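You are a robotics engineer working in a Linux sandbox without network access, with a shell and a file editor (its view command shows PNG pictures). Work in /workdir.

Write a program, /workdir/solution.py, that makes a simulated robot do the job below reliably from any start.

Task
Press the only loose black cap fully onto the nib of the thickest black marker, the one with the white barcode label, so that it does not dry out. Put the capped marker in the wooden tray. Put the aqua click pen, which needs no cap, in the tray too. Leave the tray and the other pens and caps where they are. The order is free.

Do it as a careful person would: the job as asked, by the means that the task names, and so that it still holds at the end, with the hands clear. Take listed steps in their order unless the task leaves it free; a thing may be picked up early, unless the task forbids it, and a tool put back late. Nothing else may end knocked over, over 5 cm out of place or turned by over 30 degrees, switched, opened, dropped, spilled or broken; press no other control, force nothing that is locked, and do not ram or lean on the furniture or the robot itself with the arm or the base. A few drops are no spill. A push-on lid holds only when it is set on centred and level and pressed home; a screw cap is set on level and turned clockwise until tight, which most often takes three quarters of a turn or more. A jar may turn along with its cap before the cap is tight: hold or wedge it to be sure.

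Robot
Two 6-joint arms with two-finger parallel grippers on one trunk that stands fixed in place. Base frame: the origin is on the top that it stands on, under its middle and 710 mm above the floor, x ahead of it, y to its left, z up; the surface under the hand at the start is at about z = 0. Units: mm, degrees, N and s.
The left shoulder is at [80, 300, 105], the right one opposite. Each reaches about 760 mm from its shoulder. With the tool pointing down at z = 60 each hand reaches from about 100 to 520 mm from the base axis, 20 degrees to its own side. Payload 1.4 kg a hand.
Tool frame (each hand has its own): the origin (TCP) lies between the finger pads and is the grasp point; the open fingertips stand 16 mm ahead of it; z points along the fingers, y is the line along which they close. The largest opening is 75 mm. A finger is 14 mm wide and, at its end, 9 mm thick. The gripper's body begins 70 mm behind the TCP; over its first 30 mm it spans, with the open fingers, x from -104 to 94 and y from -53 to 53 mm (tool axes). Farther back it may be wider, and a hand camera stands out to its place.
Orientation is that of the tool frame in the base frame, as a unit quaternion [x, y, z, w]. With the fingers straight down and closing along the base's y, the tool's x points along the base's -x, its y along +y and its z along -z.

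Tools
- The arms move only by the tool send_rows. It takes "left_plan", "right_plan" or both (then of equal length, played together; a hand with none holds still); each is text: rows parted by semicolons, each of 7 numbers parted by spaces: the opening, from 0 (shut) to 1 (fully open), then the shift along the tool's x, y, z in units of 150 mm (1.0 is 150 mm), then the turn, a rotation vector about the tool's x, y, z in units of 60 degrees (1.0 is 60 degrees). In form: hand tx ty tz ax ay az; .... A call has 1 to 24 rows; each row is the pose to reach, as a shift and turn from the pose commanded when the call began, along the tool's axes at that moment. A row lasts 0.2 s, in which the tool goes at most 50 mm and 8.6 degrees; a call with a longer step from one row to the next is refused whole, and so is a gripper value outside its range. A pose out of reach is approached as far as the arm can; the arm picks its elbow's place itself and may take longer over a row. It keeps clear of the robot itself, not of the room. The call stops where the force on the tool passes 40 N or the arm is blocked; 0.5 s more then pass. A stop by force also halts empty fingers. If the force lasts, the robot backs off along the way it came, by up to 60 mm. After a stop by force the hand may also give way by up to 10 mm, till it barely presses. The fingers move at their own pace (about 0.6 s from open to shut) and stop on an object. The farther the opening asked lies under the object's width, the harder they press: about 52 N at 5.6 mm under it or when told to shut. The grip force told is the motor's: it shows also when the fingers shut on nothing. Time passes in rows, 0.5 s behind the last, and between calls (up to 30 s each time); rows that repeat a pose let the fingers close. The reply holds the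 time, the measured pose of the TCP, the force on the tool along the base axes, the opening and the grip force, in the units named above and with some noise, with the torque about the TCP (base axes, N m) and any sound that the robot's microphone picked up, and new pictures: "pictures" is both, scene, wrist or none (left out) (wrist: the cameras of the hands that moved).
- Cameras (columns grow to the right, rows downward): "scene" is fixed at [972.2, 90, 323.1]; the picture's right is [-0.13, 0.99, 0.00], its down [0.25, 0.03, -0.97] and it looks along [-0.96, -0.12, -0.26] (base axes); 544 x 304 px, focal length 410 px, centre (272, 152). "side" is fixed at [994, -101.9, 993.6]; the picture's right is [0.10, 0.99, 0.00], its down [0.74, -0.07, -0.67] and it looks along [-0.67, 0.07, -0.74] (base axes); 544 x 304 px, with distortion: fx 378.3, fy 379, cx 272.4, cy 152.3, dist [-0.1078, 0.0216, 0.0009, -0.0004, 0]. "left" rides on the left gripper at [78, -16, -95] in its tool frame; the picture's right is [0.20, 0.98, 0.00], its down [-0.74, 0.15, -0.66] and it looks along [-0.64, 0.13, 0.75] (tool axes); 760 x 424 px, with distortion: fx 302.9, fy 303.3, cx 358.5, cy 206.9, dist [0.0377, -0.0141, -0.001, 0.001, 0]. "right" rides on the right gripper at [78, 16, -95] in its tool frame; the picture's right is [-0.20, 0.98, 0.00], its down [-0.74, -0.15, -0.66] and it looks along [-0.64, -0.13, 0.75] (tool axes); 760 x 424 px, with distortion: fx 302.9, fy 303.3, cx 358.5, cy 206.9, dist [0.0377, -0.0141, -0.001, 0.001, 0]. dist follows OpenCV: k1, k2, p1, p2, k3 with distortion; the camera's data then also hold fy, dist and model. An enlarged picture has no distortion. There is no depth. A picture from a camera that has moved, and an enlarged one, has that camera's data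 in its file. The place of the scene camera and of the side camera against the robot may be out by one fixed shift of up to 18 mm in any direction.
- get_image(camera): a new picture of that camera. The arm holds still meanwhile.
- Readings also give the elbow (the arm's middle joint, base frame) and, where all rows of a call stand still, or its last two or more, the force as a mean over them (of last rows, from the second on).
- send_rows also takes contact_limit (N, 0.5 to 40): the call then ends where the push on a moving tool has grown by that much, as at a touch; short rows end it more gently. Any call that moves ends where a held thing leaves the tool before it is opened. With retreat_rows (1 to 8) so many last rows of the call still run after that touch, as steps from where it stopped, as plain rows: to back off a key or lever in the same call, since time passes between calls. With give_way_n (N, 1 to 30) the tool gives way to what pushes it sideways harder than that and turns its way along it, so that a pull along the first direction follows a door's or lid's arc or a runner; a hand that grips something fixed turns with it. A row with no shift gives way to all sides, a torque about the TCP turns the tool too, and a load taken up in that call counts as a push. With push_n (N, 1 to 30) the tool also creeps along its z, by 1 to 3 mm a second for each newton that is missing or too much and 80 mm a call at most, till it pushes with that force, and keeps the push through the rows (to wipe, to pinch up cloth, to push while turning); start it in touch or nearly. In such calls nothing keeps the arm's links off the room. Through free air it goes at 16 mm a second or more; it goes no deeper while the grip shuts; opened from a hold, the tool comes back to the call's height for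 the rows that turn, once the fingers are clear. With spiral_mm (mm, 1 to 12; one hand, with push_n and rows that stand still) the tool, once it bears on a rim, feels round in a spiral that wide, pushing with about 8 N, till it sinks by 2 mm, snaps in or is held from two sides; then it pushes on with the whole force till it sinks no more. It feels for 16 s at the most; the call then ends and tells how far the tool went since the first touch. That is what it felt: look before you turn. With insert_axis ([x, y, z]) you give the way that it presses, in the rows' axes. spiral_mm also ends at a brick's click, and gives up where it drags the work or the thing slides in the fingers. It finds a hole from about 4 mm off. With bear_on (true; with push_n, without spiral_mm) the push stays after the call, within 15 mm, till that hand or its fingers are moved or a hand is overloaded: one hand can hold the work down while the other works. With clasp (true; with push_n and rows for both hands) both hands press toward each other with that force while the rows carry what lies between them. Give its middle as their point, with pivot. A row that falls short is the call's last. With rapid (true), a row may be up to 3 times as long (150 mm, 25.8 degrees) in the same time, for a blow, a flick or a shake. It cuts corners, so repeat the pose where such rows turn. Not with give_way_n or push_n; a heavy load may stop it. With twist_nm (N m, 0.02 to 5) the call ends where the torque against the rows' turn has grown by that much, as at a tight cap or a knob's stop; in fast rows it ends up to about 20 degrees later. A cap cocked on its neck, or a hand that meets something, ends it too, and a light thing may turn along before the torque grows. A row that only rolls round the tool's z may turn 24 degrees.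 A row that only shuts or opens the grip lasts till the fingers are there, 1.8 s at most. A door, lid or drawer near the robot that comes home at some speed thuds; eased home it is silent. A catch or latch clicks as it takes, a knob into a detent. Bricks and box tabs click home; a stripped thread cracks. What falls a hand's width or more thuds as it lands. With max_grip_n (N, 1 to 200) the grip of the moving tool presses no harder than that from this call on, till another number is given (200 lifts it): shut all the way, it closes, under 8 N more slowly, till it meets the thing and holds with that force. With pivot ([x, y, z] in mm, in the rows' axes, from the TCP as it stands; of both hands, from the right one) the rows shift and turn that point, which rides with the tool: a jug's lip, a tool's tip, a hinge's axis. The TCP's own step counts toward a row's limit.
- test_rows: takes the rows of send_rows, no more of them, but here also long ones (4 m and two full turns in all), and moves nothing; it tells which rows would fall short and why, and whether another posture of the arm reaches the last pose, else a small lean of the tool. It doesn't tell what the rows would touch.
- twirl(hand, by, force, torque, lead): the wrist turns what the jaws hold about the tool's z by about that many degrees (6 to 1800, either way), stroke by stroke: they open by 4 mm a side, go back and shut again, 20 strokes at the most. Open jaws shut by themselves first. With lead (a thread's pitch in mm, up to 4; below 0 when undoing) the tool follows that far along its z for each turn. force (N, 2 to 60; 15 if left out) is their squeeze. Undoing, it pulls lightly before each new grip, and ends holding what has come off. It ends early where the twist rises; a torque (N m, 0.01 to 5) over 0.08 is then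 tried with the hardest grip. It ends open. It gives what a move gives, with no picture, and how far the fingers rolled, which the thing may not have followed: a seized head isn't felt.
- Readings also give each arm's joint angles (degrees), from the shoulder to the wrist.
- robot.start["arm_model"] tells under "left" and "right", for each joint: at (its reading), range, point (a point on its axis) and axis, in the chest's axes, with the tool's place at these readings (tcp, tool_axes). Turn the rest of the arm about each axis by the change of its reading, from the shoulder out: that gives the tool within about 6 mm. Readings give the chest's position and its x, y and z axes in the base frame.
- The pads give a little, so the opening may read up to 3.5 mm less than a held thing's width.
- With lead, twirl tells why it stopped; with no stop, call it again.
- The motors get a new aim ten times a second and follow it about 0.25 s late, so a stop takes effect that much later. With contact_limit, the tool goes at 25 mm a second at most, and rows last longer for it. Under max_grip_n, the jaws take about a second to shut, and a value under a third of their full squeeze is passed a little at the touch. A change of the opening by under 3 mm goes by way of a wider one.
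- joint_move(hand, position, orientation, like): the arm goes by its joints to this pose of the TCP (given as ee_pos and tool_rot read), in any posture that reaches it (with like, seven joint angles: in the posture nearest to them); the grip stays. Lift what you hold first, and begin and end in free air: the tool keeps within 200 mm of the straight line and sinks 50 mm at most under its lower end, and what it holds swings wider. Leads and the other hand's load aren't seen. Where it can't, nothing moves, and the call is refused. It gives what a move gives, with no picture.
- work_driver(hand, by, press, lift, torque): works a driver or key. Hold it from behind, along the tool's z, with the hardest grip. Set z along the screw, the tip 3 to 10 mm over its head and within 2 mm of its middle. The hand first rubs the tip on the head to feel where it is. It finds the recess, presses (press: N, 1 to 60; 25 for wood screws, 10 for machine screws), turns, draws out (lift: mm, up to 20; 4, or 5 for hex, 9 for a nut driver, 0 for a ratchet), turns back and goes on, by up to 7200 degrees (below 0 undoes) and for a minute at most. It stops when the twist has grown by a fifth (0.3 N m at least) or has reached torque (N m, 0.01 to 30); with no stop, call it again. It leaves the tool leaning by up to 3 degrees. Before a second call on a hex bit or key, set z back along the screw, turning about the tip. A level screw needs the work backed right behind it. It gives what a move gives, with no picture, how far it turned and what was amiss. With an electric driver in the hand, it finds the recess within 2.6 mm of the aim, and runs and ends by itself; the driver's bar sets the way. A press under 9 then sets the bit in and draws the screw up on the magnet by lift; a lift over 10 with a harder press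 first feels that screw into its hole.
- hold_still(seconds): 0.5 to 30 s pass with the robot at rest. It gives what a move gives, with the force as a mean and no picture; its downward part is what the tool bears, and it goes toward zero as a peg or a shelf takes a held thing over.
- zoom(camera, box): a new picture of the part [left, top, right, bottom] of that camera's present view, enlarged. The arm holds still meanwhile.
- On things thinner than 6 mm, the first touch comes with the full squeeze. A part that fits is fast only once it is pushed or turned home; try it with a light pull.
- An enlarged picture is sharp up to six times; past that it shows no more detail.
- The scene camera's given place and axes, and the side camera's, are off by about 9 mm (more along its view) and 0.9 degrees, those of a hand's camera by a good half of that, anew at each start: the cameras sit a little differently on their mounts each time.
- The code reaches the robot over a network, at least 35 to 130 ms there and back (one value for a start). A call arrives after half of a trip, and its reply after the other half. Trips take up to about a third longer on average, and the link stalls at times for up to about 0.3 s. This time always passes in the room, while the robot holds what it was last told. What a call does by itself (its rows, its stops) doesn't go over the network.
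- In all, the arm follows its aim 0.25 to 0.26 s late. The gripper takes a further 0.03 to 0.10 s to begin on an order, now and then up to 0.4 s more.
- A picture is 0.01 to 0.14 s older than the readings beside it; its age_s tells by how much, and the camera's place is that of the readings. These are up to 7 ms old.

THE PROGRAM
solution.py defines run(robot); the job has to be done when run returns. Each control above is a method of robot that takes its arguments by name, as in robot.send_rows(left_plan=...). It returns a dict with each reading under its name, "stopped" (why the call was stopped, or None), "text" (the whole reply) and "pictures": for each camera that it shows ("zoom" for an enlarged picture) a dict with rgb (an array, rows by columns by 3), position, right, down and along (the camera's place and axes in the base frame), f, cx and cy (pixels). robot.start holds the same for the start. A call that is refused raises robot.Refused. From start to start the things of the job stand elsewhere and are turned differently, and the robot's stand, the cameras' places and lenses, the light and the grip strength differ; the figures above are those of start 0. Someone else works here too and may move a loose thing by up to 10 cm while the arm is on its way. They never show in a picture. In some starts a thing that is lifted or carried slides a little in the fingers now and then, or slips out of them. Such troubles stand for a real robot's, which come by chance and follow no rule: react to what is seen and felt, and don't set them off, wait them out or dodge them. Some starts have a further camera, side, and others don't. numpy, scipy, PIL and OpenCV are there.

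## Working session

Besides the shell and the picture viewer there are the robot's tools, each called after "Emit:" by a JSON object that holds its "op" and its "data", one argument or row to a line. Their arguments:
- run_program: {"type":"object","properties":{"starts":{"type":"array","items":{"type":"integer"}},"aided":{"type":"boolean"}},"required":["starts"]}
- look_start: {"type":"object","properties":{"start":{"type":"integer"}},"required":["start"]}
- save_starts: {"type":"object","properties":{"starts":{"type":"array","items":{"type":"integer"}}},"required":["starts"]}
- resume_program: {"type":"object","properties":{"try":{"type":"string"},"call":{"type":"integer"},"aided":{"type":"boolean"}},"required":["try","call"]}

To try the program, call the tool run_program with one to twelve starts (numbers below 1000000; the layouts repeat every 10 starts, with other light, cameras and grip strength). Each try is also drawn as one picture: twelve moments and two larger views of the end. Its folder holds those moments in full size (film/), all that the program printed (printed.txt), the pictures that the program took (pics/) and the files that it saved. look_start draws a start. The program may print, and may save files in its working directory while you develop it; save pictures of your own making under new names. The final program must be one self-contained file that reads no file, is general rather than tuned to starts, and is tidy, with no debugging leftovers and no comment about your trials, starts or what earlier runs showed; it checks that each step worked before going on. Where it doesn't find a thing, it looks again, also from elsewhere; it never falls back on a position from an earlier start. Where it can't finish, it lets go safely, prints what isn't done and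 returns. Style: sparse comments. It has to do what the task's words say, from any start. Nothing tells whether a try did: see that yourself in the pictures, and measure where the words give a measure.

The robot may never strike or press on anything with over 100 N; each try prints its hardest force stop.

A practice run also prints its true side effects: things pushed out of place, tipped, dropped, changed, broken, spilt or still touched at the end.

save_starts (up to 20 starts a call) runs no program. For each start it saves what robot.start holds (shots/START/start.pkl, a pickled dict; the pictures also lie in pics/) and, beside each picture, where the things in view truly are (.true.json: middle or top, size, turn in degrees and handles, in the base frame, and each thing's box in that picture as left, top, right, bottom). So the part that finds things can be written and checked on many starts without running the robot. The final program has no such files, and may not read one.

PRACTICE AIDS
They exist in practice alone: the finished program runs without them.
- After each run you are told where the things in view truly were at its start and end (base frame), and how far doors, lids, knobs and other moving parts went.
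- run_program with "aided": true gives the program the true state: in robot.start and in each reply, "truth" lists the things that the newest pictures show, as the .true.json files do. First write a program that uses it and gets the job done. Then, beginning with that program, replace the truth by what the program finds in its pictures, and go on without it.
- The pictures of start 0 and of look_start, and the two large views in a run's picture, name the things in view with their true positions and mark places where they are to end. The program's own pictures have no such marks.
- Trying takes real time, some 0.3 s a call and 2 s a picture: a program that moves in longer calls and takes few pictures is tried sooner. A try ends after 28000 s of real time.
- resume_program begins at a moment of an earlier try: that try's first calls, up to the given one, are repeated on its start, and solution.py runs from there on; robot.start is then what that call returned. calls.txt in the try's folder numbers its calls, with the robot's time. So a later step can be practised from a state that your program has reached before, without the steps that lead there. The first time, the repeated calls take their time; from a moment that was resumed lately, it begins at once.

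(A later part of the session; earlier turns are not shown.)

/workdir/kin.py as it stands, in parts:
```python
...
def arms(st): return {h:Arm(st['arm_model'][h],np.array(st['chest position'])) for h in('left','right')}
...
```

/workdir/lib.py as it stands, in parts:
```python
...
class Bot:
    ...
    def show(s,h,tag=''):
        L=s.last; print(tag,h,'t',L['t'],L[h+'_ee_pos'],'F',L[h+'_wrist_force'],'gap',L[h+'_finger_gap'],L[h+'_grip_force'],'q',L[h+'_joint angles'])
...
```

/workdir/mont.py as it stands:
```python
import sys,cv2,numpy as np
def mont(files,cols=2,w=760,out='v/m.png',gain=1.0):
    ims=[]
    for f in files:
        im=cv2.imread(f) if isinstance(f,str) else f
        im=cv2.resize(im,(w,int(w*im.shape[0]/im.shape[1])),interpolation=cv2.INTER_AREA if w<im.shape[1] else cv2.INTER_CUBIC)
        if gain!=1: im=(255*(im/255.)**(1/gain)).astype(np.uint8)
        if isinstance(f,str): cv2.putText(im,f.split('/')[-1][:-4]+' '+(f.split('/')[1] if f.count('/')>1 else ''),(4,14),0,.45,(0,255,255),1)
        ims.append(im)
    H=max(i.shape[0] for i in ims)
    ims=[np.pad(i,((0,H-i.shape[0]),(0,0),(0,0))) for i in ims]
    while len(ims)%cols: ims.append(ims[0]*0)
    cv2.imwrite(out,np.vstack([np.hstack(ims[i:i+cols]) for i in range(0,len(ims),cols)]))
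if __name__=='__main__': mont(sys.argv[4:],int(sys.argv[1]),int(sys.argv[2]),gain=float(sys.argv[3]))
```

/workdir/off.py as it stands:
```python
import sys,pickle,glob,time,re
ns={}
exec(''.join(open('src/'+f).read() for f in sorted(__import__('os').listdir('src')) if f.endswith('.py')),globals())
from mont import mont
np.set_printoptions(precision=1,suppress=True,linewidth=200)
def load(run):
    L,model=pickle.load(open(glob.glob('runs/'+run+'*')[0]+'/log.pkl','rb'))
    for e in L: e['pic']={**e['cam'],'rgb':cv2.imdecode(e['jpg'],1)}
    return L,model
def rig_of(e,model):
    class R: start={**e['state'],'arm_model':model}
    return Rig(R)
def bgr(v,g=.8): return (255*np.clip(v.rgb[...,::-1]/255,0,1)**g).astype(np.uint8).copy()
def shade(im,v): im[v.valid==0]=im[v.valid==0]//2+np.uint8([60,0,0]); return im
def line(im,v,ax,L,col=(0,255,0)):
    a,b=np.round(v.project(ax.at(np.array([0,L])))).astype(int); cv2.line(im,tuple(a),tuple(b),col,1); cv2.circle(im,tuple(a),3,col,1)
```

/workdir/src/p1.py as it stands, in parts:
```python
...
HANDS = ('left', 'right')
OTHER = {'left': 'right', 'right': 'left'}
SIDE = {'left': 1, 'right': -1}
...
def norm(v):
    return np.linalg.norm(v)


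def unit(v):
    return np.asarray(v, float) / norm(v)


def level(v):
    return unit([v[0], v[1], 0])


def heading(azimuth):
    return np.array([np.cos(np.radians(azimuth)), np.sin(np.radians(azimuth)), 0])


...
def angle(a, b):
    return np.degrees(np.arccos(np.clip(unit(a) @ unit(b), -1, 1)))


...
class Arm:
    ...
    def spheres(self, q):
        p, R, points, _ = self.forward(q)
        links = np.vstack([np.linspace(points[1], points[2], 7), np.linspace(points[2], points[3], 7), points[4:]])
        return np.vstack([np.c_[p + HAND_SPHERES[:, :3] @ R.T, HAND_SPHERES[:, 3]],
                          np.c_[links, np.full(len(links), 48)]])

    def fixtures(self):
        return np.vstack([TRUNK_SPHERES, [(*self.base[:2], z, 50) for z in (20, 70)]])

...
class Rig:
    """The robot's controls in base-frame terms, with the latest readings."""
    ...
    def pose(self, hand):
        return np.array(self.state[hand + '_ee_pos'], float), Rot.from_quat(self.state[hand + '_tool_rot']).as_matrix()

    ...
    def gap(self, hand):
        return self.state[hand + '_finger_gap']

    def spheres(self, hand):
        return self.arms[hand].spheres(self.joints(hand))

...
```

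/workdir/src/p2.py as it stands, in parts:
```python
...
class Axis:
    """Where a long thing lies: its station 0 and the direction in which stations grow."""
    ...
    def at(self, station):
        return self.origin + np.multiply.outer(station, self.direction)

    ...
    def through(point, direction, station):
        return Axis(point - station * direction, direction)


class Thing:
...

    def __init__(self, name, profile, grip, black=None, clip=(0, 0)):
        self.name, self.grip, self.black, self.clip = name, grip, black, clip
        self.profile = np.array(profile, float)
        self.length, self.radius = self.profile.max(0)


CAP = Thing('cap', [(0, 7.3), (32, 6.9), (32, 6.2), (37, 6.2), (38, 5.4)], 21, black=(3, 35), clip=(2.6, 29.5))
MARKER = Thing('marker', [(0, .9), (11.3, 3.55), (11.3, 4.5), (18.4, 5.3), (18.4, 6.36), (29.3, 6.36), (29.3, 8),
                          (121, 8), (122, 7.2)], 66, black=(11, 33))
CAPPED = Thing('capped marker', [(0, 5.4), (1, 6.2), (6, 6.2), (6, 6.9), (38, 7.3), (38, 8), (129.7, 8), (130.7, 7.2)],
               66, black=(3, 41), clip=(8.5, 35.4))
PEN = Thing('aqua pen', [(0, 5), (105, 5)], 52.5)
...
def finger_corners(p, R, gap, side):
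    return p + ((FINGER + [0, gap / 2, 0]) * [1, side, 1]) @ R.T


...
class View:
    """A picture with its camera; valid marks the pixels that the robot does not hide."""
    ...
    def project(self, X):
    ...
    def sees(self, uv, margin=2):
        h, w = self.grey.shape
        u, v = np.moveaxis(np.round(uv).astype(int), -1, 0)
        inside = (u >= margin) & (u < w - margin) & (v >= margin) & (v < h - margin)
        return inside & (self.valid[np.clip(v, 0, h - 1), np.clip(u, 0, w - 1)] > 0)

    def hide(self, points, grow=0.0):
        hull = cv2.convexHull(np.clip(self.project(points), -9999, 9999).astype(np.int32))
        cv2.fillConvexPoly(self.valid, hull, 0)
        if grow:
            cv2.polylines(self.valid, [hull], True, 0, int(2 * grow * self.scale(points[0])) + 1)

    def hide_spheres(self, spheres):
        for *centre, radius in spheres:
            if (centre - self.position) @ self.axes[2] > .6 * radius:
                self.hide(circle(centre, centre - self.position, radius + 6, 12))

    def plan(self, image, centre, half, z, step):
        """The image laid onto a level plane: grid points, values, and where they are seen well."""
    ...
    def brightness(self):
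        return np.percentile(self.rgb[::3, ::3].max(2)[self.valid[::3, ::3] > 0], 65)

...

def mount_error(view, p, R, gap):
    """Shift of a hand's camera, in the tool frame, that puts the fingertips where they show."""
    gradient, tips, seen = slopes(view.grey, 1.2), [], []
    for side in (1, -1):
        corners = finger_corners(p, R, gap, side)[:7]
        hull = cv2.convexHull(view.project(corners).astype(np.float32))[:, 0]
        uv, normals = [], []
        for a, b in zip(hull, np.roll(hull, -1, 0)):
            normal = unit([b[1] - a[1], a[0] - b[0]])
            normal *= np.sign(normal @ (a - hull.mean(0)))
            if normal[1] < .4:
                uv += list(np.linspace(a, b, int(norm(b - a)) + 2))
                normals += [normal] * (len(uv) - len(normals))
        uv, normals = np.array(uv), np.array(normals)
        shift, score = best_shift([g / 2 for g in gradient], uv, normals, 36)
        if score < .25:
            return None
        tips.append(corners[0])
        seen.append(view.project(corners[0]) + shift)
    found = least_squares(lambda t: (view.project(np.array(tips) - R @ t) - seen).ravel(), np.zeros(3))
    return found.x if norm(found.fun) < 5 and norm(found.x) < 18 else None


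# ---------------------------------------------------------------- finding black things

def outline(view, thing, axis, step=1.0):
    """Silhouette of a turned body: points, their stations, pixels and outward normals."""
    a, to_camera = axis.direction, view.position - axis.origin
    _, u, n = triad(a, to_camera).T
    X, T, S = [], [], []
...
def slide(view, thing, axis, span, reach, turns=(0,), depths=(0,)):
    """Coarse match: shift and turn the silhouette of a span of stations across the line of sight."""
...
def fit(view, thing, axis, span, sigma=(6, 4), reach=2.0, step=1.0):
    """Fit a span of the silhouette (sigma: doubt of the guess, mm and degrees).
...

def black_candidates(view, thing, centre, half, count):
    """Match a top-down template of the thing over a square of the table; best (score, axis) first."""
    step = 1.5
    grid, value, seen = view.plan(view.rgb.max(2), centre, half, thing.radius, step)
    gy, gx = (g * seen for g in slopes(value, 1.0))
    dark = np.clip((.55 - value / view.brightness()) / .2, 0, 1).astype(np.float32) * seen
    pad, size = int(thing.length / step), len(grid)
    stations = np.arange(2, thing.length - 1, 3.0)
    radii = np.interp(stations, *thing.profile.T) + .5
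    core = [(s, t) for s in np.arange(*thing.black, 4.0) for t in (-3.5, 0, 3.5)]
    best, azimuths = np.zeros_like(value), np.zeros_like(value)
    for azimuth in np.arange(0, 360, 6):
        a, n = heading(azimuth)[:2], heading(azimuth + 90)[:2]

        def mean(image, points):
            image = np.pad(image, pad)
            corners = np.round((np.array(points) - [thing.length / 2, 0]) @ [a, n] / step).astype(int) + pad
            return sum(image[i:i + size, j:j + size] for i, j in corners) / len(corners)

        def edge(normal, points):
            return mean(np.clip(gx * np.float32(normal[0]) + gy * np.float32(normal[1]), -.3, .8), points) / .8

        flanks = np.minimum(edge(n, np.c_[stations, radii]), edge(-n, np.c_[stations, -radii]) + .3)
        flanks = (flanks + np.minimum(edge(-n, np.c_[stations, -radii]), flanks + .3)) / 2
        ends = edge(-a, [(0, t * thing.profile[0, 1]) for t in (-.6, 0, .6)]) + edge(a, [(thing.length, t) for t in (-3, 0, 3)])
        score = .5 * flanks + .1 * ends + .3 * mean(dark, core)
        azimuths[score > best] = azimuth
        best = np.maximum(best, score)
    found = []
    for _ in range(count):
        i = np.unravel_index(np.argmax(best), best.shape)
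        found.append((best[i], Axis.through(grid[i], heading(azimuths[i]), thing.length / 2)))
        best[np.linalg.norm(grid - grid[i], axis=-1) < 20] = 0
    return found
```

View /workdir/v/m.png

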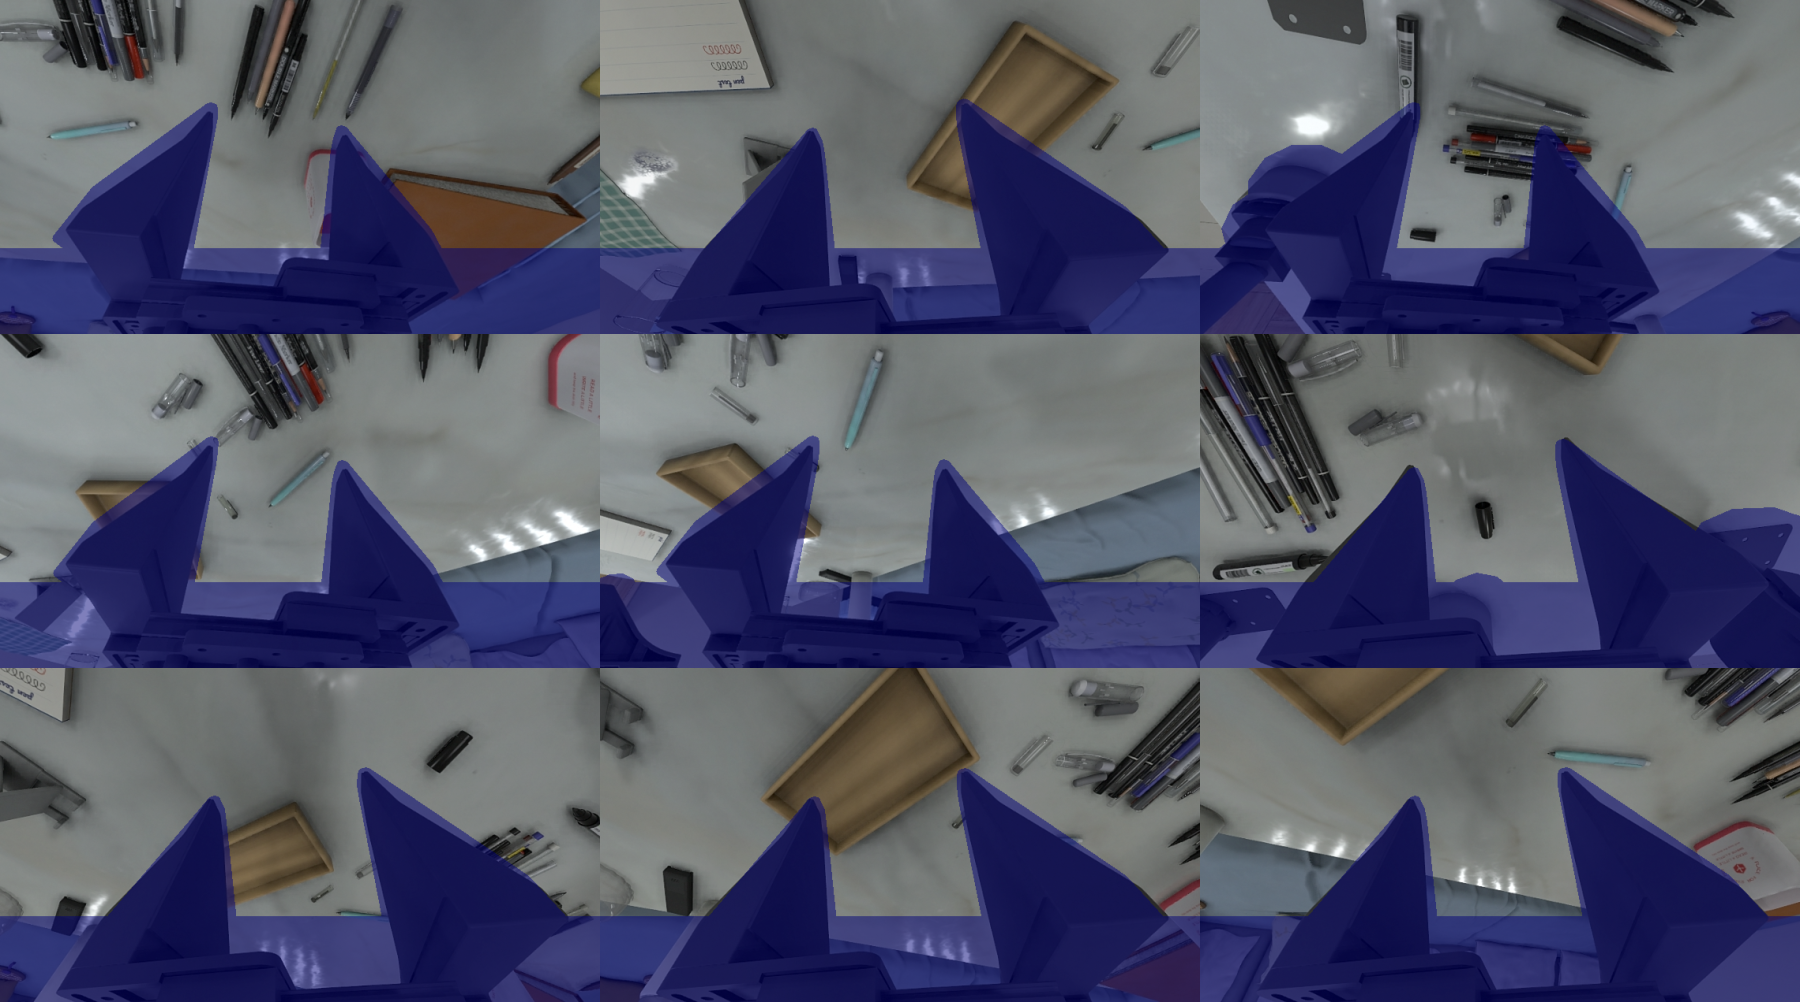

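```bash
cd /workdir && cat > t6.py <<'EOF'
from off import *
for s in(3,8):
    L,model=load('010_start%d'%s)
    for e in L:
        h=e['hand']; rig=rig_of(e,model); p,R=rig.pose(h); v=View(e['pic'])
        print(s,h,e['box'] is not None,R.T@(v.position-p),(100*R.T@v.axes[2]),e['cam'].get('age_s'),rig.gap(h), mount_error(v,p,R,rig.gap(h)) if e['box'] is None else '')
print(e['cam'])
EOF
python3 t6.py
```

```text
3 left False [ 79.2 -16.  -95.4] [-64.4  13.3  75.3] 0.027 75.0 [-1.7  3.  -9.9]
3 right False [ 76.3  16.  -94.5] [-64.5 -13.4  75.3] 0.05 74.9 None
3 left False [ 78.5 -17.6 -95.1] [-64.4  13.4  75.3] 0.027 75.0 None
3 left True [ 78.5 -17.6 -95.1] [-64.4  13.4  75.4] 0.051 75.0 
3 left False [ 78.9 -16.4 -95.3] [-64.2  13.2  75.5] 0.026 75.0 [ -1.7   3.4 -10.3]
3 left False [ 78.7 -17.2 -95.5] [-64.4  13.4  75.4] 0.04 75.0 [ -1.3   4.  -10.8]
3 right False [ 79.1  16.5 -94.6] [-64.1 -13.5  75.5] 0.048 74.9 [-8.5 -3.9  5.2]
3 right True [ 79.1  16.5 -94.6] [-64.1 -13.5  75.5] 0.034 74.9 
3 right False [ 76.6  15.3 -94.9] [-64.3 -13.4  75.4] 0.044 74.9 None
3 right False [ 77.1  15.4 -95.1] [-64.3 -13.4  75.4] 0.045 74.9 None
3 right False [ 76.7  15.1 -94.6] [-64.4 -13.5  75.3] 0.039 74.9 None
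8 left False [ 76.9 -16.1 -95.4] [-64.1  13.5  75.5] 0.042 75.1 [-0.1  1.1  0.5]
8 right False [ 79.3  16.2 -94.6] [-64.3 -13.2  75.4] 0.019 74.9 None
8 left False [ 78.5 -14.8 -94.9] [-64.3  13.3  75.4] 0.053 75.1 None
8 left True [ 78.5 -14.8 -94.8] [-64.3  13.3  75.4] 0.026 75.1 
8 left False [ 77.1 -15.2 -95.2] [-64.3  13.2  75.5] 0.047 75.1 [-0.1  0.4  1.5]
8 left False [ 77.4 -15.3 -95.1] [-64.2  13.2  75.6] 0.047 75.1 [-0.3  0.7  0.3]
8 right False [ 76.7  16.2 -95.3] [-64.3 -13.4  75.4] 0.039 74.9 None
8 right True [ 76.7  16.2 -95.3] [-64.3 -13.4  75.4] 0.022 74.9 
8 right False [ 78.7  17.  -95.3] [-64.1 -13.4  75.6] 0.03 74.9 [-3.6  3.2 -1. ]
8 right False [ 78.8  16.4 -94.7] [-64.4 -13.2  75.4] 0.02 74.9 None
8 right False [ 78.4  16.5 -95.2] [-64.3 -13.3  75.4] 0.034 74.9 None
{'position': array([ 308.8, -112.7,  221.6]), 'right': array([-0.4,  0.9,  0.1]), 'down': array([0.5, 0.2, 0.8]), 'along': array([ 0.7,  0.4, -0.6]), 'f': 302.9, 'cx': 358.5, 'cy': 206.9, 'fy': 303.3, 'dist': array([ 0., -0., -0.,  0.,  0.]), 'model': 'radial', 'age_s': 0.034}
```

```bash
cd /workdir && cat > t6.py <<'EOF'
from off import *
import off
_b=best_shift
def bs(*a):
    r=_b(*a); OUT.append((r[0].tolist(),round(float(r[1]),2))); return r
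off.best_shift=bs
for s in(3,8,4):
    L,model=load('010_start%d'%s)
    for e in L:
        h=e['hand']; rig=rig_of(e,model); p,R=rig.pose(h); v=View(e['pic']); OUT=[]
        if e['box'] is None: m=mount_error(v,p,R,rig.gap(h)); print(s,h,m,OUT)
EOF
python3 t6.py
```

```text
3 left [-1.7  3.  -9.9] [([-9, -16], 0.29), ([-2, -17], 0.38)]
3 right None [([13, -2], 0.18)]
3 left None [([-17, 36], 0.27), ([-3, -21], 0.34)]
3 left [ -1.7   3.4 -10.3] [([-10, -17], 0.38), ([-3, -17], 0.35)]
3 left [ -1.3   4.  -10.8] [([-12, -16], 0.42), ([-4, -18], 0.28)]
3 right [-8.5 -3.9  5.2] [([13, -12], 0.28), ([-2, -12], 0.33)]
3 right None [([6, -29], 0.32), ([-2, -5], 0.3)]
3 right None [([7, -29], 0.25)]
3 right None [([6, -27], 0.3), ([-2, -4], 0.35)]
8 left [-0.1  1.1  0.5] [([-2, 0], 0.28), ([-3, 0], 0.41)]
8 right None [([-8, -3], 0.21)]
8 left None [([-2, 36], 0.19)]
8 left [-0.1  0.4  1.5] [([0, 1], 0.36), ([-2, 2], 0.38)]
8 left [-0.3  0.7  0.3] [([-1, -1], 0.4), ([-2, 0], 0.36)]
8 right None [([-9, 3], 0.37), ([-9, -5], 0.38)]
8 right [-3.6  3.2 -1. ] [([-8, -4], 0.39), ([-10, -10], 0.3)]
8 right None [([-8, -2], 0.37), ([-10, -9], 0.31)]
8 right None [([-8, -1], 0.39), ([-10, -8], 0.39)]
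4 left None [([6, -7], 0.25)]
4 right [ 5.2 -7.6 -3.9] [([16, 0], 0.37), ([22, 4], 0.43)]
4 left None [([3, 36], 0.19)]
4 left [-4.7  1.   5.6] [([5, -1], 0.33), ([-5, -4], 0.33)]
4 left [-4.3  0.9  5.6] [([5, -1], 0.38), ([-5, -2], 0.39)]
4 right None [([8, -2], 0.25)]
4 right [ 6.3 -6.7 -3.8] [([14, 3], 0.37), ([21, 6], 0.48)]
4 right [ 5.9 -7.2 -4.2] [([15, 1], 0.37), ([22, 5], 0.45)]
4 right [ 6.7 -7.3 -4.6] [([15, 2], 0.39), ([23, 6], 0.47)]
```

```bash
cd /workdir && python3 - <<'EOF'
s=open('src/p2.py').read()
a=s.index("def mount_error"); b=s.index("# ---------------------------------------------------------------- finding black")
s=s[:a]+'''def mount_error(view, p, R, gap):
    """Shift of a hand's camera, in the tool frame, that puts the fingertips where they show."""
    log = cv2.GaussianBlur(np.log(view.grey + 15), (0, 0), .8)
    k = np.arange(-34, 34.1, .5)
    shifts = np.stack(np.meshgrid(k, k), -1).reshape(-1, 2)
    tips, seen = [], []
    for side in (1, -1):
        tip, root = (p + R @ [x, side * (gap / 2 + y), z] for x, y, z in ((6, 1, 15.5), (0, 3, 0)))
        apex = view.project(tip)
        inward = unit(view.project(root) - apex)

        def patch(points):
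            uv = apex + shifts[:, None] + np.array(points) @ [inward, [inward[1], -inward[0]]]
            return map_coordinates(log, [uv[..., 1], uv[..., 0]], order=1, mode='nearest').mean(1)

        around = [patch([(t, flank * (5 + .5 * t)) for t in (3, 8, 14)]) for flank in (1, -1)]
        inside = [patch([(2, 0)]), patch([(t, 0) for t in (6, 10, 16, 24)]), patch([(t, 0) for t in (34, 44, 54)])]
        above = patch([(-2, -1.5), (-2, 0), (-2, 1.5)])
        score = np.min(around + [above], 0) - np.max(inside, 0)
        best = np.argmax(score + .5 * (above - inside[0]))
        if score[best] < .2:
            return None
        tips.append(tip)
        seen.append(apex + shifts[best])
    found = least_squares(lambda t: (view.project(np.array(tips) - R @ t) - seen).ravel(), np.zeros(3))
    return found.x if norm(found.fun) < 6 and norm(found.x) < 20 else None


'''+s[b:]
open('src/p2.py','w').write(s)
EOF
cat > t6.py <<'EOF'
from off import *
for s in(1,3,4,5,6,8):
    L,model=load('010_start%d'%s)
    for h in HANDS:
        E=[]
        for e in L:
            if e['hand']==h and e['box'] is None:
                rig=rig_of(e,model); v=View(e['pic']); p,R=rig.pose(h); p=v.position-R@[78,-16*SIDE[h],-95]; E.append(mount_error(v,p,R,rig.gap(h)))
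        ok=np.array([x for x in E if x is not None]); print(s,h,len(ok),len(E),np.median(ok,0),np.ptp(ok,axis=0))
for h in HANDS:
    E=[]
    for s in range(20):
        class R: start=pickle.load(open(f'shots/{s}/start.pkl','rb'))
        rig=Rig(R); v=View(R.start['pictures'][h]); p,Q=rig.pose(h); E.append(mount_error(v,p,Q,rig.gap(h)))
        if s<6: print(Q.T@(v.position-p),end='')
    ok=np.array([x for x in E if x is not None]); print(h,len(ok),ok.mean(0),ok.std(0))
EOF
python3 t6.py
```

```text
1 left 4 4 [  6.7   1.6 -10.5] [0.9 0.7 1.1]
1 right 5 5 [-5.  -3.8  4.1] [0.8 0.6 1. ]
3 left 3 4 [-0.3  3.5 -7.2] [0.5 0.2 0.2]
3 right 5 5 [-11.5  -4.1   5.6] [0.3 0.4 0.9]
4 left 3 4 [-4.8 -0.5  9.5] [0.2 0.5 0.5]
4 right 4 5 [ 5.  -6.5 -1.4] [0.5 0.4 0.6]
5 left 3 4 [-0.9  4.4 -0.8] [0.5 0.6 0.6]
5 right 5 5 [-4.2 -4.9  3.5] [0.7 0.6 0.4]
6 left 3 4 [ 4.9  5.4 -4.5] [1.  0.1 0.4]
6 right 5 5 [-2.5 -0.5  1.6] [0.7 0.6 0.3]
8 left 3 4 [-1.1  1.6  4.2] [0.4 0.6 0.7]
8 right 5 5 [-2.3  3.6  3. ] [1.  0.8 0.8]
[ 76.3 -16.5 -95.4][ 78.5 -15.6 -94.8][ 78.  -17.1 -95.4][ 79.  -15.7 -95.3][ 78.9 -17.2 -95.2][ 79.1 -17.  -95.2]left 17 [ 0.2  1.7 -0.7] [3.7 2.8 5.3]
[ 79.4  16.1 -94.9][ 77.2  15.6 -94.8][ 78.3  17.4 -94.9][ 76.4  16.5 -95. ][ 77.3  17.7 -95. ][ 76.6  17.3 -95. ]right 20 [-1.  -1.7  1.9] [6.3 4.1 3.5]
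```

```bash
cd /workdir && cat >> off.py <<'EOF'
def views(run):
    L,model=load(run); out=[]; sh={}; wh={}
    def base(e,err,white=1.0):
        h=e['hand']; rig=rig_of(e,model); p,R=rig.pose(h)
        v=View({**e['pic'],'position':p+R@(np.array([78,-16*SIDE[h],-95])+err)},0,white); return v,rig,p,R
    for h in HANDS:
        E=[]
        for e in L:
            if e['hand']==h and e['box'] is None and e['state'][h+'_finger_gap']>70:
                v,rig,p,R=base(e,0); E.append(mount_error(v,p,R,rig.gap(h)))
                if h not in wh: c=np.median(v.rgb[:140].reshape(-1,3),0); wh[h]=c/c.mean()
                if len(E)>5: break
        sh[h]=np.median([x for x in E if x is not None],0)
    for e in L:
        h=e['hand']; v,rig,p,R=base(e,sh[h],wh[h])
        for sd in(1,-1): v.hide(finger_corners(p,R,rig.gap(h),sd),2)
        v.hide(p+np.array([(x,y,z) for x,z in((5,-55),(-90,-50),(5,-80)) for y in(-70,70)])@R.T)
        v.hide_spheres(np.vstack([rig.spheres(OTHER[h]),rig.arms[h].fixtures()]))
        v.e=e; v.rig=rig; v.hand=h; out.append(v)
    return out
EOF
cat > t7.py <<'EOF'
from off import *
SH={1:(0,50),3:(-50,0),4:(0,-50)}
for s in map(int,sys.argv[1:]):
    M=np.r_[np.array([180,169])+SH.get(s,(0,0)),8]; T={MARKER:(M,heading(90)),CAP:(M+[21,-230,-1],heading(180))}
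    for i,v in enumerate(views('010_start%d'%s)):
        for th in(MARKER,CAP):
            t=time.time(); c=v.position+level(v.axes[2])*80
            C=black_candidates(v,th,c,250,3); o=[]
            for sc,ax in C:
                if sc<.3: continue
                a=slide(v,th,ax,(0,th.length),4,(-3,0,3),(-12,0,12)); a,S,g=fit(v,th,a,(0,th.length),(10,4))
                d=a.at(th.length/2)-T[th][0]; hit=norm(d[:2])<35
                o.append(('*' if hit else '')+'%.2f/%.2f/%d'%(sc,g.mean(),len(g))+(' %s %d'%(d.round(),angle(a.direction,T[th][1])) if hit else ' z%d'%d[2]))
            vis=v.sees(v.project(T[th][0]+np.outer([-.5,0,.5],T[th][1])*th.length)).sum()
            if o or vis==3: print(s,i,v.hand[0],th.name[0],vis,' | '.join(o))
print(time.time()-t)
EOF
python3 t7.py 1 3 8
```

```text
1 0 l m 0 0.78/0.48/299 z-33 | 0.64/0.58/293 z-19 | 0.64/0.56/196 z-15
1 0 l c 0 0.83/0.52/124 z-15 | 0.76/0.73/127 z13 | 0.74/0.63/126 z-9
1 1 r m 0 0.37/0.16/235 z0 | 0.37/0.22/147 z-9 | 0.35/0.44/124 z6
1 1 r c 0 0.46/0.44/124 z-14 | 0.44/0.31/109 z-7 | 0.43/0.50/121 z-7
1 2 l m 2 0.69/0.51/299 z2 | 0.64/0.28/303 z12 | 0.60/0.52/298 z2
1 2 l c 3 *0.83/0.76/123 [  4.  23. -13.] 175 | 0.77/0.41/128 z-11 | 0.76/0.72/121 z-9
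1 3 l m 2 0.68/0.61/229 z-2 | 0.65/0.25/301 z-13 | 0.59/0.19/290 z-8
1 3 l c 0 0.80/0.45/123 z-18 | 0.76/0.37/128 z-12 | 0.72/0.43/127 z-13
1 4 l m 0 0.59/0.38/265 z-8 | 0.56/0.50/139 z-18 | 0.55/0.50/124 z-3
1 4 l c 3 0.77/0.73/124 z-1 | 0.76/0.50/130 z-18 | 0.69/0.52/124 z-9
1 5 l m 0 0.39/0.38/260 z15 | 0.39/0.21/145 z3 | 0.36/0.31/133 z-1
1 5 l c 0 0.45/0.38/125 z5 | 0.43/0.37/126 z-2 | 0.37/0.51/74 z-1
1 6 r m 3 0.59/0.47/166 z-13 | 0.58/0.49/270 z-18 | 0.54/0.23/290 z16
1 6 r c 3 *0.95/0.97/126 [ 6. 12.  7.] 4 | 0.78/0.70/121 z-11 | 0.74/0.59/120 z-4
1 7 r m 0 0.54/0.16/278 z17 | 0.52/0.27/134 z4 | 0.47/0.14/300 z-3
1 7 r c 3 *0.93/0.93/126 [ 6. 11.  9.] 3 | *0.49/0.35/124 [25.  5. 24.] 177 | *0.42/0.48/75 [-3.  4. 27.] 2
1 8 r m 2 0.49/0.62/100 z-11 | 0.48/0.34/289 z-10 | 0.46/0.15/291 z0
1 8 r c 3 *0.72/0.86/90 [19.  5. -7.] 175 | 0.49/0.20/128 z-6 | 0.48/0.45/130 z-10
1 9 r m 0 0.36/0.14/287 z0 | 0.35/0.09/292 z-7 | 0.34/0.29/221 z-7
1 9 r c 0 0.44/0.42/128 z7 | 0.42/0.51/130 z-15 | 0.42/0.20/125 z-4
1 10 r m 0 0.68/0.61/208 z4 | 0.50/0.47/203 z0 | 0.49/0.47/165 z1
1 10 r c 0 0.84/0.53/123 z8 | 0.64/0.59/125 z7 | 0.61/0.49/124 z-10
3 0 l m 0 0.64/0.49/304 z-20 | 0.62/0.47/297 z-22 | 0.62/0.49/293 z-32
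3 0 l c 0 0.84/0.48/126 z-12 | 0.75/0.58/125 z-3 | 0.73/0.50/121 z-1
3 1 r m 0 0.46/0.16/289 z-10 | 0.43/0.66/97 z-16 | 0.43/0.12/168 z-5
3 1 r c 0 0.54/0.26/125 z-9 | 0.47/0.34/125 z-9 | 0.42/0.35/78 z-6
3 2 l m 2 0.68/0.38/245 z-12 | 0.64/0.47/299 z-19 | 0.58/0.61/205 z-18
3 2 l c 0 0.82/0.61/122 z-9 | 0.74/0.47/123 z12 | 0.71/0.63/123 z4
3 3 l m 2 0.74/0.41/254 z-8 | 0.61/0.60/225 z-15 | 0.55/0.30/271 z-1
3 3 l c 0 0.88/0.55/122 z3 | 0.76/0.56/128 z-3 | 0.72/0.36/121 z-14
3 4 l m 0 0.56/0.38/233 z-12 | 0.55/0.40/198 z-27 | 0.49/0.23/303 z-7
3 4 l c 1 0.72/0.54/125 z-6 | 0.69/0.45/127 z-7 | 0.65/0.74/81 z10
3 5 l m 0 0.40/0.34/129 z4 | 0.32/0.19/206 z-7 | 0.32/0.05/293 z-2
3 5 l c 0 0.48/0.45/125 z-3 | 0.34/0.49/128 z2 | 0.34/0.44/87 z-4
3 6 r m 2 0.73/0.45/294 z8 | 0.69/0.44/293 z1 | 0.64/0.65/257 z-2
3 6 r c 3 *0.89/0.98/133 [-4. 24.  7.] 4 | 0.81/0.64/124 z-6 | 0.81/0.67/118 z-23
3 7 r c 1 0.43/0.35/110 z-11
3 8 r m 1 0.51/0.39/176 z-4 | 0.51/0.25/216 z-9 | 0.48/0.21/208 z5
3 8 r c 3 *0.82/0.93/123 [13. 18.  4.] 5 | 0.47/0.21/82 z-6 | 0.45/0.46/129 z-4
3 9 r m 0 0.51/0.40/193 z-11 | 0.47/0.21/229 z3 | 0.46/0.39/150 z-3
3 9 r c 0 0.53/0.55/122 z1 | 0.49/0.56/129 z-14 | 0.49/0.51/123 z-11
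3 10 r m 0 0.48/0.46/109 z-5 | 0.47/0.26/144 z2 | 0.45/0.19/271 z-7
3 10 r c 0 0.68/0.32/93 z-5 | 0.57/0.52/61 z-11 | 0.52/0.49/123 z-6
8 0 l m 0 0.70/0.54/302 z-28 | 0.66/0.51/300 z-18 | 0.63/0.34/290 z-10
8 0 l c 0 0.81/0.54/125 z-15 | 0.80/0.57/126 z-9 | 0.78/0.59/120 z1
8 1 r m 0 0.37/0.43/235 z9 | 0.37/0.33/296 z-4 | 0.31/0.33/297 z-12
8 1 r c 0 0.45/0.32/126 z-10 | 0.39/0.38/95 z12 | 0.35/0.38/125 z-10
8 2 l m 3 0.64/0.29/295 z-18 | 0.63/0.42/223 z-6 | 0.57/0.61/241 z-30
8 2 l c 3 0.73/0.49/112 z-6 | 0.72/0.46/126 z0 | 0.71/0.64/129 z-11
8 3 l m 3 0.60/0.41/241 z-4 | *0.51/0.77/292 [ -1. -16.   3.] 0 | 0.43/0.36/231 z-16
8 3 l c 0 0.71/0.41/78 z-9 | 0.60/0.40/90 z-8 | 0.51/0.75/68 z10
8 4 l m 0 0.66/0.49/219 z-13 | 0.65/0.56/300 z-9 | 0.63/0.67/216 z-31
8 4 l c 3 *0.91/0.99/123 [ -2. -10.   3.] 3 | 0.83/0.70/107 z4 | 0.76/0.42/129 z8
8 5 l m 0 0.52/0.30/168 z8 | 0.50/0.41/100 z2 | 0.50/0.21/301 z-10
8 5 l c 0 0.82/0.50/120 z11 | 0.58/0.55/100 z-4 | 0.54/0.62/79 z-17
8 6 r m 3 0.65/0.54/243 z-12 | 0.64/0.52/295 z-15 | 0.58/0.52/248 z-6
8 6 r c 3 *0.95/0.97/128 [ 2. 10.  3.] 2 | 0.87/0.76/132 z-5 | 0.81/0.66/121 z-15
8 7 r m 0 0.53/0.11/289 z15 | 0.52/0.29/139 z-1 | 0.46/0.10/296 z11
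8 7 r c 3 *0.94/0.93/128 [ 2. 10.  4.] 2 | *0.48/0.35/126 [22.  7. 23.] 177 | *0.40/0.48/88 [-3.  5. 26.] 1
8 8 r m 3 0.53/0.57/131 z-8 | 0.51/0.24/291 z-10 | 0.46/0.16/297 z-2
8 8 r c 3 *0.96/0.98/125 [ 5.  3. -1.] 1 | *0.44/0.68/85 [16. -4.  9.] 175 | 0.44/0.27/129 z3
8 9 r m 0 0.66/0.57/297 z22 | 0.61/0.31/232 z-17 | 0.55/0.51/291 z23
8 9 r c 0 0.84/0.64/121 z-15 | 0.81/0.48/123 z-9 | 0.59/0.28/123 z-10
8 10 r m 0 0.56/0.48/158 z-16 | 0.54/0.38/169 z-15 | 0.48/0.18/299 z0
8 10 r c 0 0.84/0.47/126 z2 | 0.65/0.49/124 z1 | 0.60/0.43/125 z5
0.9986298084259033
```

```bash
cd /workdir && cat > t8.py <<'EOF'
from off import *
ims=[]
for s,idx in((8,(3,6)),(5,(3,2)),(1,(6,3))):
    V=views('010_start%d'%s); M=np.r_[np.array([180,169])+{1:(0,50)}.get(s,(0,0)),8]
    for i in idx:
        v=V[i]; g,val,seen=v.plan(v.rgb,M+[0,-10,0],85,8,.4); im=(255*np.clip(val[...,::-1]/255,0,1)**.7).astype(np.uint8); im[~seen]//=2; ims.append(im[120:310])
mont(ims,2,850)
EOF
python3 t8.py
```

```text
(no output)
```

View /workdir/v/m.png

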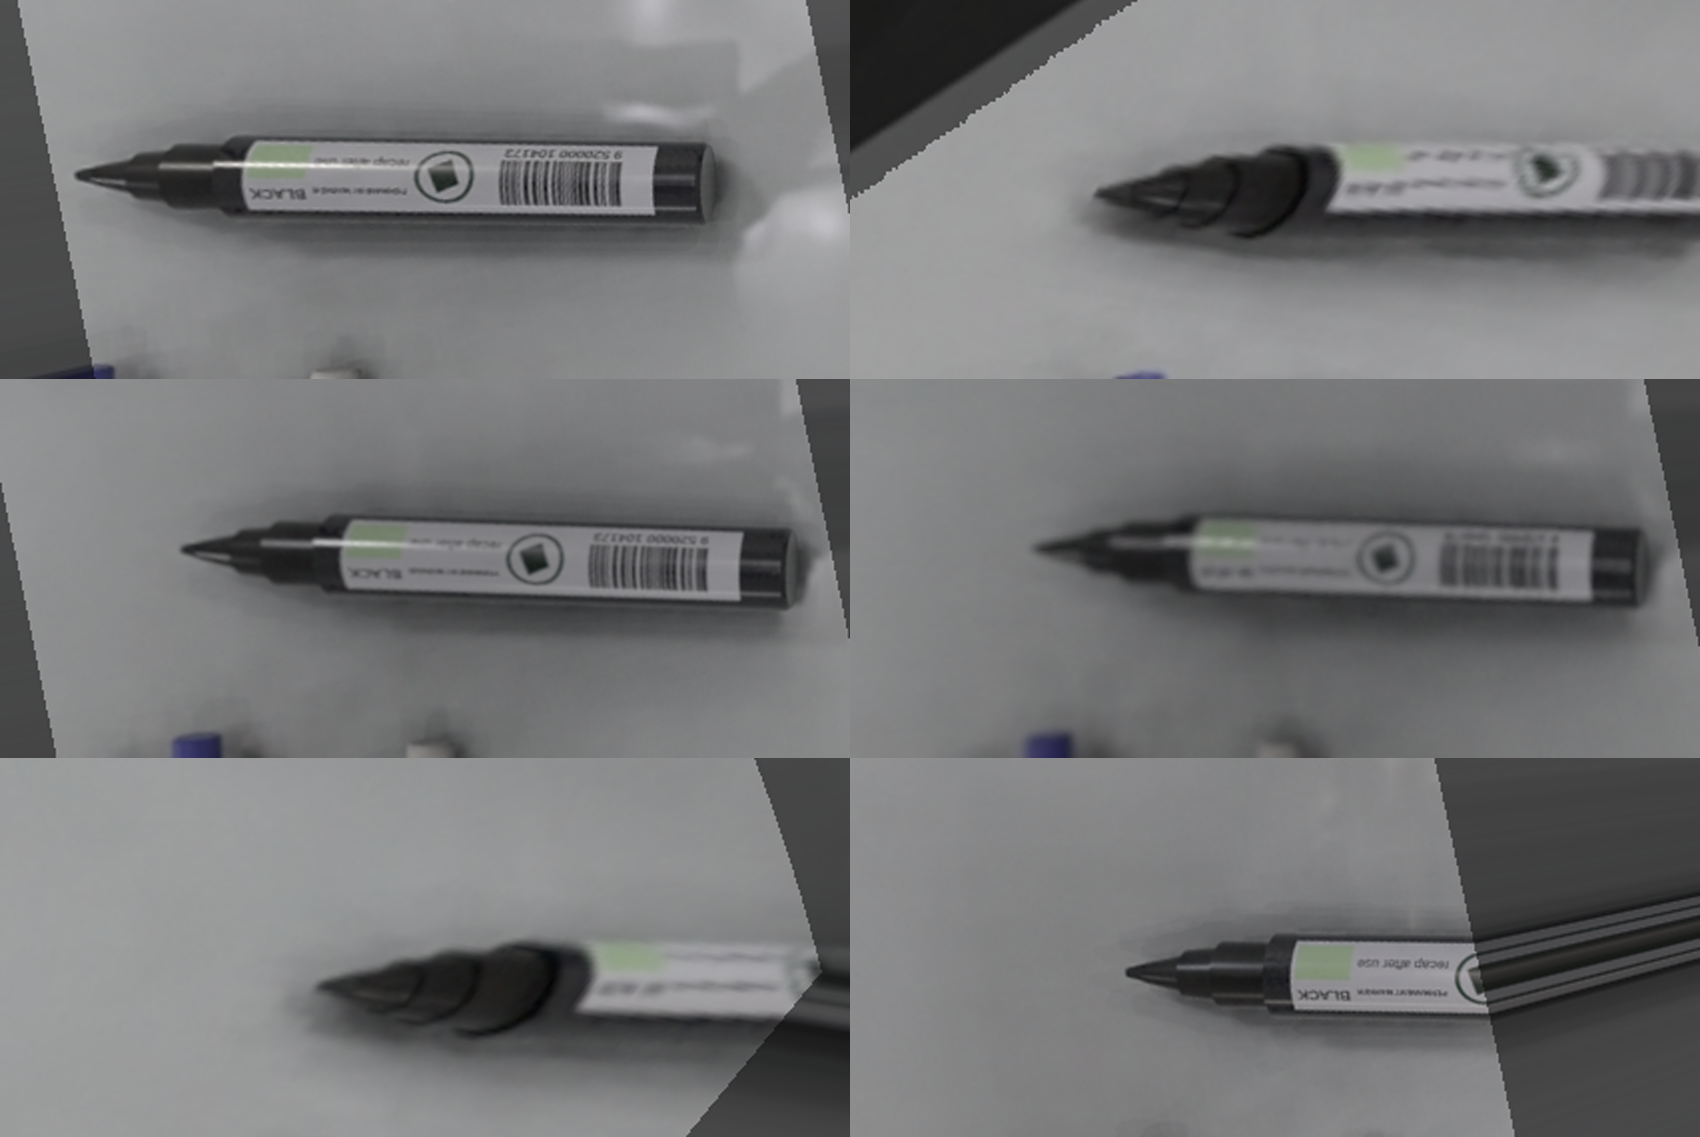

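```bash
cd /workdir && python3 - <<'EOF'
s=open('src/p2.py').read()
a=s.index("def black_candidates")
s=s[:a]+'''def black_candidates(view, thing, centre, half, count):
    """Match a top-down template of the thing over a square of the table; best (score, axis) first."""
    step = 1.5
    grid, value, seen = view.plan(view.rgb.max(2), centre, half, thing.radius, step)
    dark = np.where(seen, np.clip((.55 - value / view.brightness()) / .2, 0, 1), .45).astype(np.float32)
    pad, size = int(thing.length / step), len(grid)
    dark = np.pad(dark, pad, constant_values=.45)

    def rails(first, last, spacing, beyond, sides):
        return [(s, side * max(np.interp(s, *thing.profile.T) + beyond, 0))
                for s in np.arange(first, last, spacing) for side in sides]

    (front, *rear), end = thing.black, thing.length
    best, azimuths = np.zeros_like(value), np.zeros_like(value)
    for azimuth in np.arange(0, 360 if rear else 180, 5):
        def mean(points, stretch=0):
            offsets = (np.array(points) - [end / 2 - stretch, 0]) @ [heading(azimuth)[:2], heading(azimuth + 90)[:2]]
            return sum(dark[i:i + size, j:j + size] for i, j in np.round(offsets / step).astype(int) + pad) / len(points)

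        def clear(points, stretch=0):
            return 1 - .7 * mean(points, stretch)

        score = mean(rails(front[0] + 4, front[1] - 2, 4, -2, (-1, 0, 1))) * clear([(-6, t) for t in (-4, 0, 4)])
        score *= clear(rails(0, end, 5, 6, [1])) * clear(rails(0, end, 5, 6, [-1]))
        beyond = [(end + 7, t) for t in (-4, 0, 4)]
        if rear:
            tail = rails(rear[0][0] + 3, end - 2, 3, -2.5, (-1, 0, 1))
            score *= np.max([(.3 + .7 * mean(tail, k)) * clear(beyond, k) for k in (-8, -4, 0, 4, 8)], 0)
            score *= 1 - .2 * mean(rails(front[1] + 6, front[1] + 36, 6, -9, [1]))
        else:
            score *= clear(beyond)
        azimuths[score > best] = azimuth
        best = np.maximum(best, score)
    found = []
    for _ in range(count):
        i = np.unravel_index(np.argmax(best), best.shape)
        found.append((best[i], Axis.through(grid[i], heading(azimuths[i]), end / 2)))
        best[np.linalg.norm(grid - grid[i], axis=-1) < 20] = 0
    return found


def match(view, thing, axis, reach=4.0, depths=(-12, 0, 12)):
    """Fit the whole thing near a guess. Returns the share of its black outline that is borne out, and the axis."""
    whole = (0, thing.length)
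    axis = slide(view, thing, axis, whole, reach, (-6, -3, 0, 3, 6), depths)
    axis, S, good = fit(view, thing, axis, whole, (10, 4))
    shares = [good[(S >= first) & (S <= last)] for first, last in thing.black]
    return sum(map(np.sum, shares)) / max(sum(map(len, shares)), 70), axis
'''
s=s.replace("21, black=(3, 35), clip","21, [(0, 38)], clip").replace("66, black=(11, 33))","66, [(0, 32), (110, 122)])").replace("66, black=(3, 41), clip","66, [(0, 40), (119, 131)], clip").replace("grip, black=None, clip","grip, black=(), clip")
open('src/p2.py','w').write(s)
EOF
cat > t7.py <<'EOF'
from off import *
SH={1:(0,50),3:(-50,0),4:(0,-50)}
F={MARKER:[],CAP:[]}
for s in map(int,sys.argv[1:]):
    M=np.r_[np.array([180,169])+SH.get(s,(0,0)),8]; T={MARKER:(M,heading(90)),CAP:(M+[21,-230,-1],heading(180))}
    for i,v in enumerate(views('010_start%d'%s)):
        for th in(MARKER,CAP):
            t=time.time(); c=v.position+level(v.axes[2])*80
            C=black_candidates(v,th,c,250,4); o=[]; t=time.time()-t
            for k,(sc,ax) in enumerate(C):
                if sc<.3: continue
                hit=norm((ax.at(th.length/2)-T[th][0])[:2])<30
                r=[match(v,th,ax)]+([match(v,th,Axis(ax.at(38),-ax.direction))] if th is CAP else [])
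                q,a=max(r,key=lambda x:x[0]); d=a.at(th.length/2)-T[th][0]
                if hit: o.append('#%d %.2f/%s %s %d'%(k,sc,'/'.join('%.2f'%x[0] for x in r),d.round(),angle(a.direction,T[th][1])))
                else: F[th].append((round(float(q),2),round(float(sc),2),s,i,d.round().tolist()))
            vis=v.sees(v.project(T[th][0]+np.outer([-.5,0,.5],T[th][1])*th.length)).sum()
            if o or vis==3: print(s,i,v.hand[0],th.name[0],vis,' | '.join(o[:1]))
for th in F: print(th.name,len(F[th]),sorted(F[th])[::-1][:5])
print(t)
EOF
python3 t7.py 1 3 > o1.txt & python3 t7.py 4 8 > o2.txt; wait; cat o1.txt o2.txt
```

```text
1 2 l c 3 #3 0.51/0.33/0.25 [  4. -31.   5.] 168
1 4 l c 3 #0 0.65/0.24/0.20 [ 3. 15. -7.] 142
1 6 r m 3 
1 6 r c 3 #0 0.99/0.71/0.96 [ 5. 12.  6.] 2
1 7 r c 3 #0 1.00/0.52/0.94 [ 6. 11.  8.] 2
1 8 r c 3 #0 0.65/0.84/1.00 [17.  0. -2.] 1
3 4 l c 1 #3 0.51/0.20/0.21 [ 13. -13. -12.] 68
3 6 r c 3 #0 0.94/0.71/0.95 [-6. 25.  5.] 3
3 8 r c 3 #0 1.00/0.93/0.68 [13. 18.  4.] 4
marker 60 [(0.43, 0.41, 3, 2, [179.0, 65.0, -16.0]), (0.41, 0.7, 1, 0, [161.0, 123.0, -36.0]), (0.4, 0.5, 1, 6, [54.0, -31.0, -14.0]), (0.39, 0.4, 1, 2, [145.0, -88.0, -10.0]), (0.38, 0.4, 1, 3, [64.0, -42.0, 10.0])]
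cap 79 [(0.94, 1.0, 1, 2, [4.0, 22.0, -14.0]), (0.73, 0.71, 1, 0, [133.0, 439.0, -17.0]), (0.7, 0.44, 1, 1, [293.0, -370.0, -9.0]), (0.64, 0.47, 3, 10, [184.0, 245.0, -8.0]), (0.63, 0.73, 1, 0, [112.0, 205.0, -2.0])]
0.193450927734375
4 2 l m 3 #1 0.73/0.98 [ 3. 12. -2.] 1
4 2 l c 3 
4 3 l m 2 #1 0.41/0.91 [ 3. 12. -3.] 1
4 4 l c 3 #0 0.96/0.68/0.96 [ 0. 10. -7.] 2
4 6 r m 3 #0 0.76/0.92 [ 9. -3. -8.] 2
4 6 r c 3 #1 0.70/0.81/0.74 [ 4. -8.  0.] 3
4 7 r c 3 #0 0.70/0.20/0.15 [  4. -12. -10.] 17
4 8 r m 3 
4 8 r c 3 #0 1.00/0.97/0.72 [-1. -7. -0.] 1
8 2 l m 3 #0 0.76/0.80 [ -1. -10.   5.] 3
8 2 l c 3 
8 3 l m 3 #0 0.85/0.79 [ -1. -12.   4.] 2
8 4 l c 3 #0 0.94/0.68/0.97 [ -2. -11.   3.] 4
8 6 r m 3 
8 6 r c 3 #0 1.00/0.98/0.73 [ 3. 10.  4.] 3
8 7 r c 3 #0 1.00/0.52/0.93 [ 2. 10.  4.] 2
8 8 r m 3 
8 8 r c 3 #0 1.00/0.72/0.98 [ 5.  3. -1.] 3
marker 71 [(0.57, 0.33, 8, 8, [67.0, -218.0, -8.0]), (0.47, 0.57, 8, 0, [183.0, 107.0, -20.0]), (0.46, 0.67, 4, 2, [51.0, -51.0, -3.0]), (0.42, 0.4, 4, 10, [223.0, -50.0, 13.0]), (0.42, 0.32, 8, 8, [-19.0, -253.0, 16.0])]
cap 78 [(0.77, 0.69, 4, 9, [175.0, 200.0, -16.0]), (0.72, 0.67, 4, 10, [163.0, 188.0, -1.0]), (0.68, 0.86, 8, 6, [-22.0, 217.0, -8.0]), (0.66, 0.61, 4, 2, [63.0, 209.0, -11.0]), (0.66, 0.51, 4, 9, [64.0, 156.0, 3.0])]
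0.19627714157104492
```

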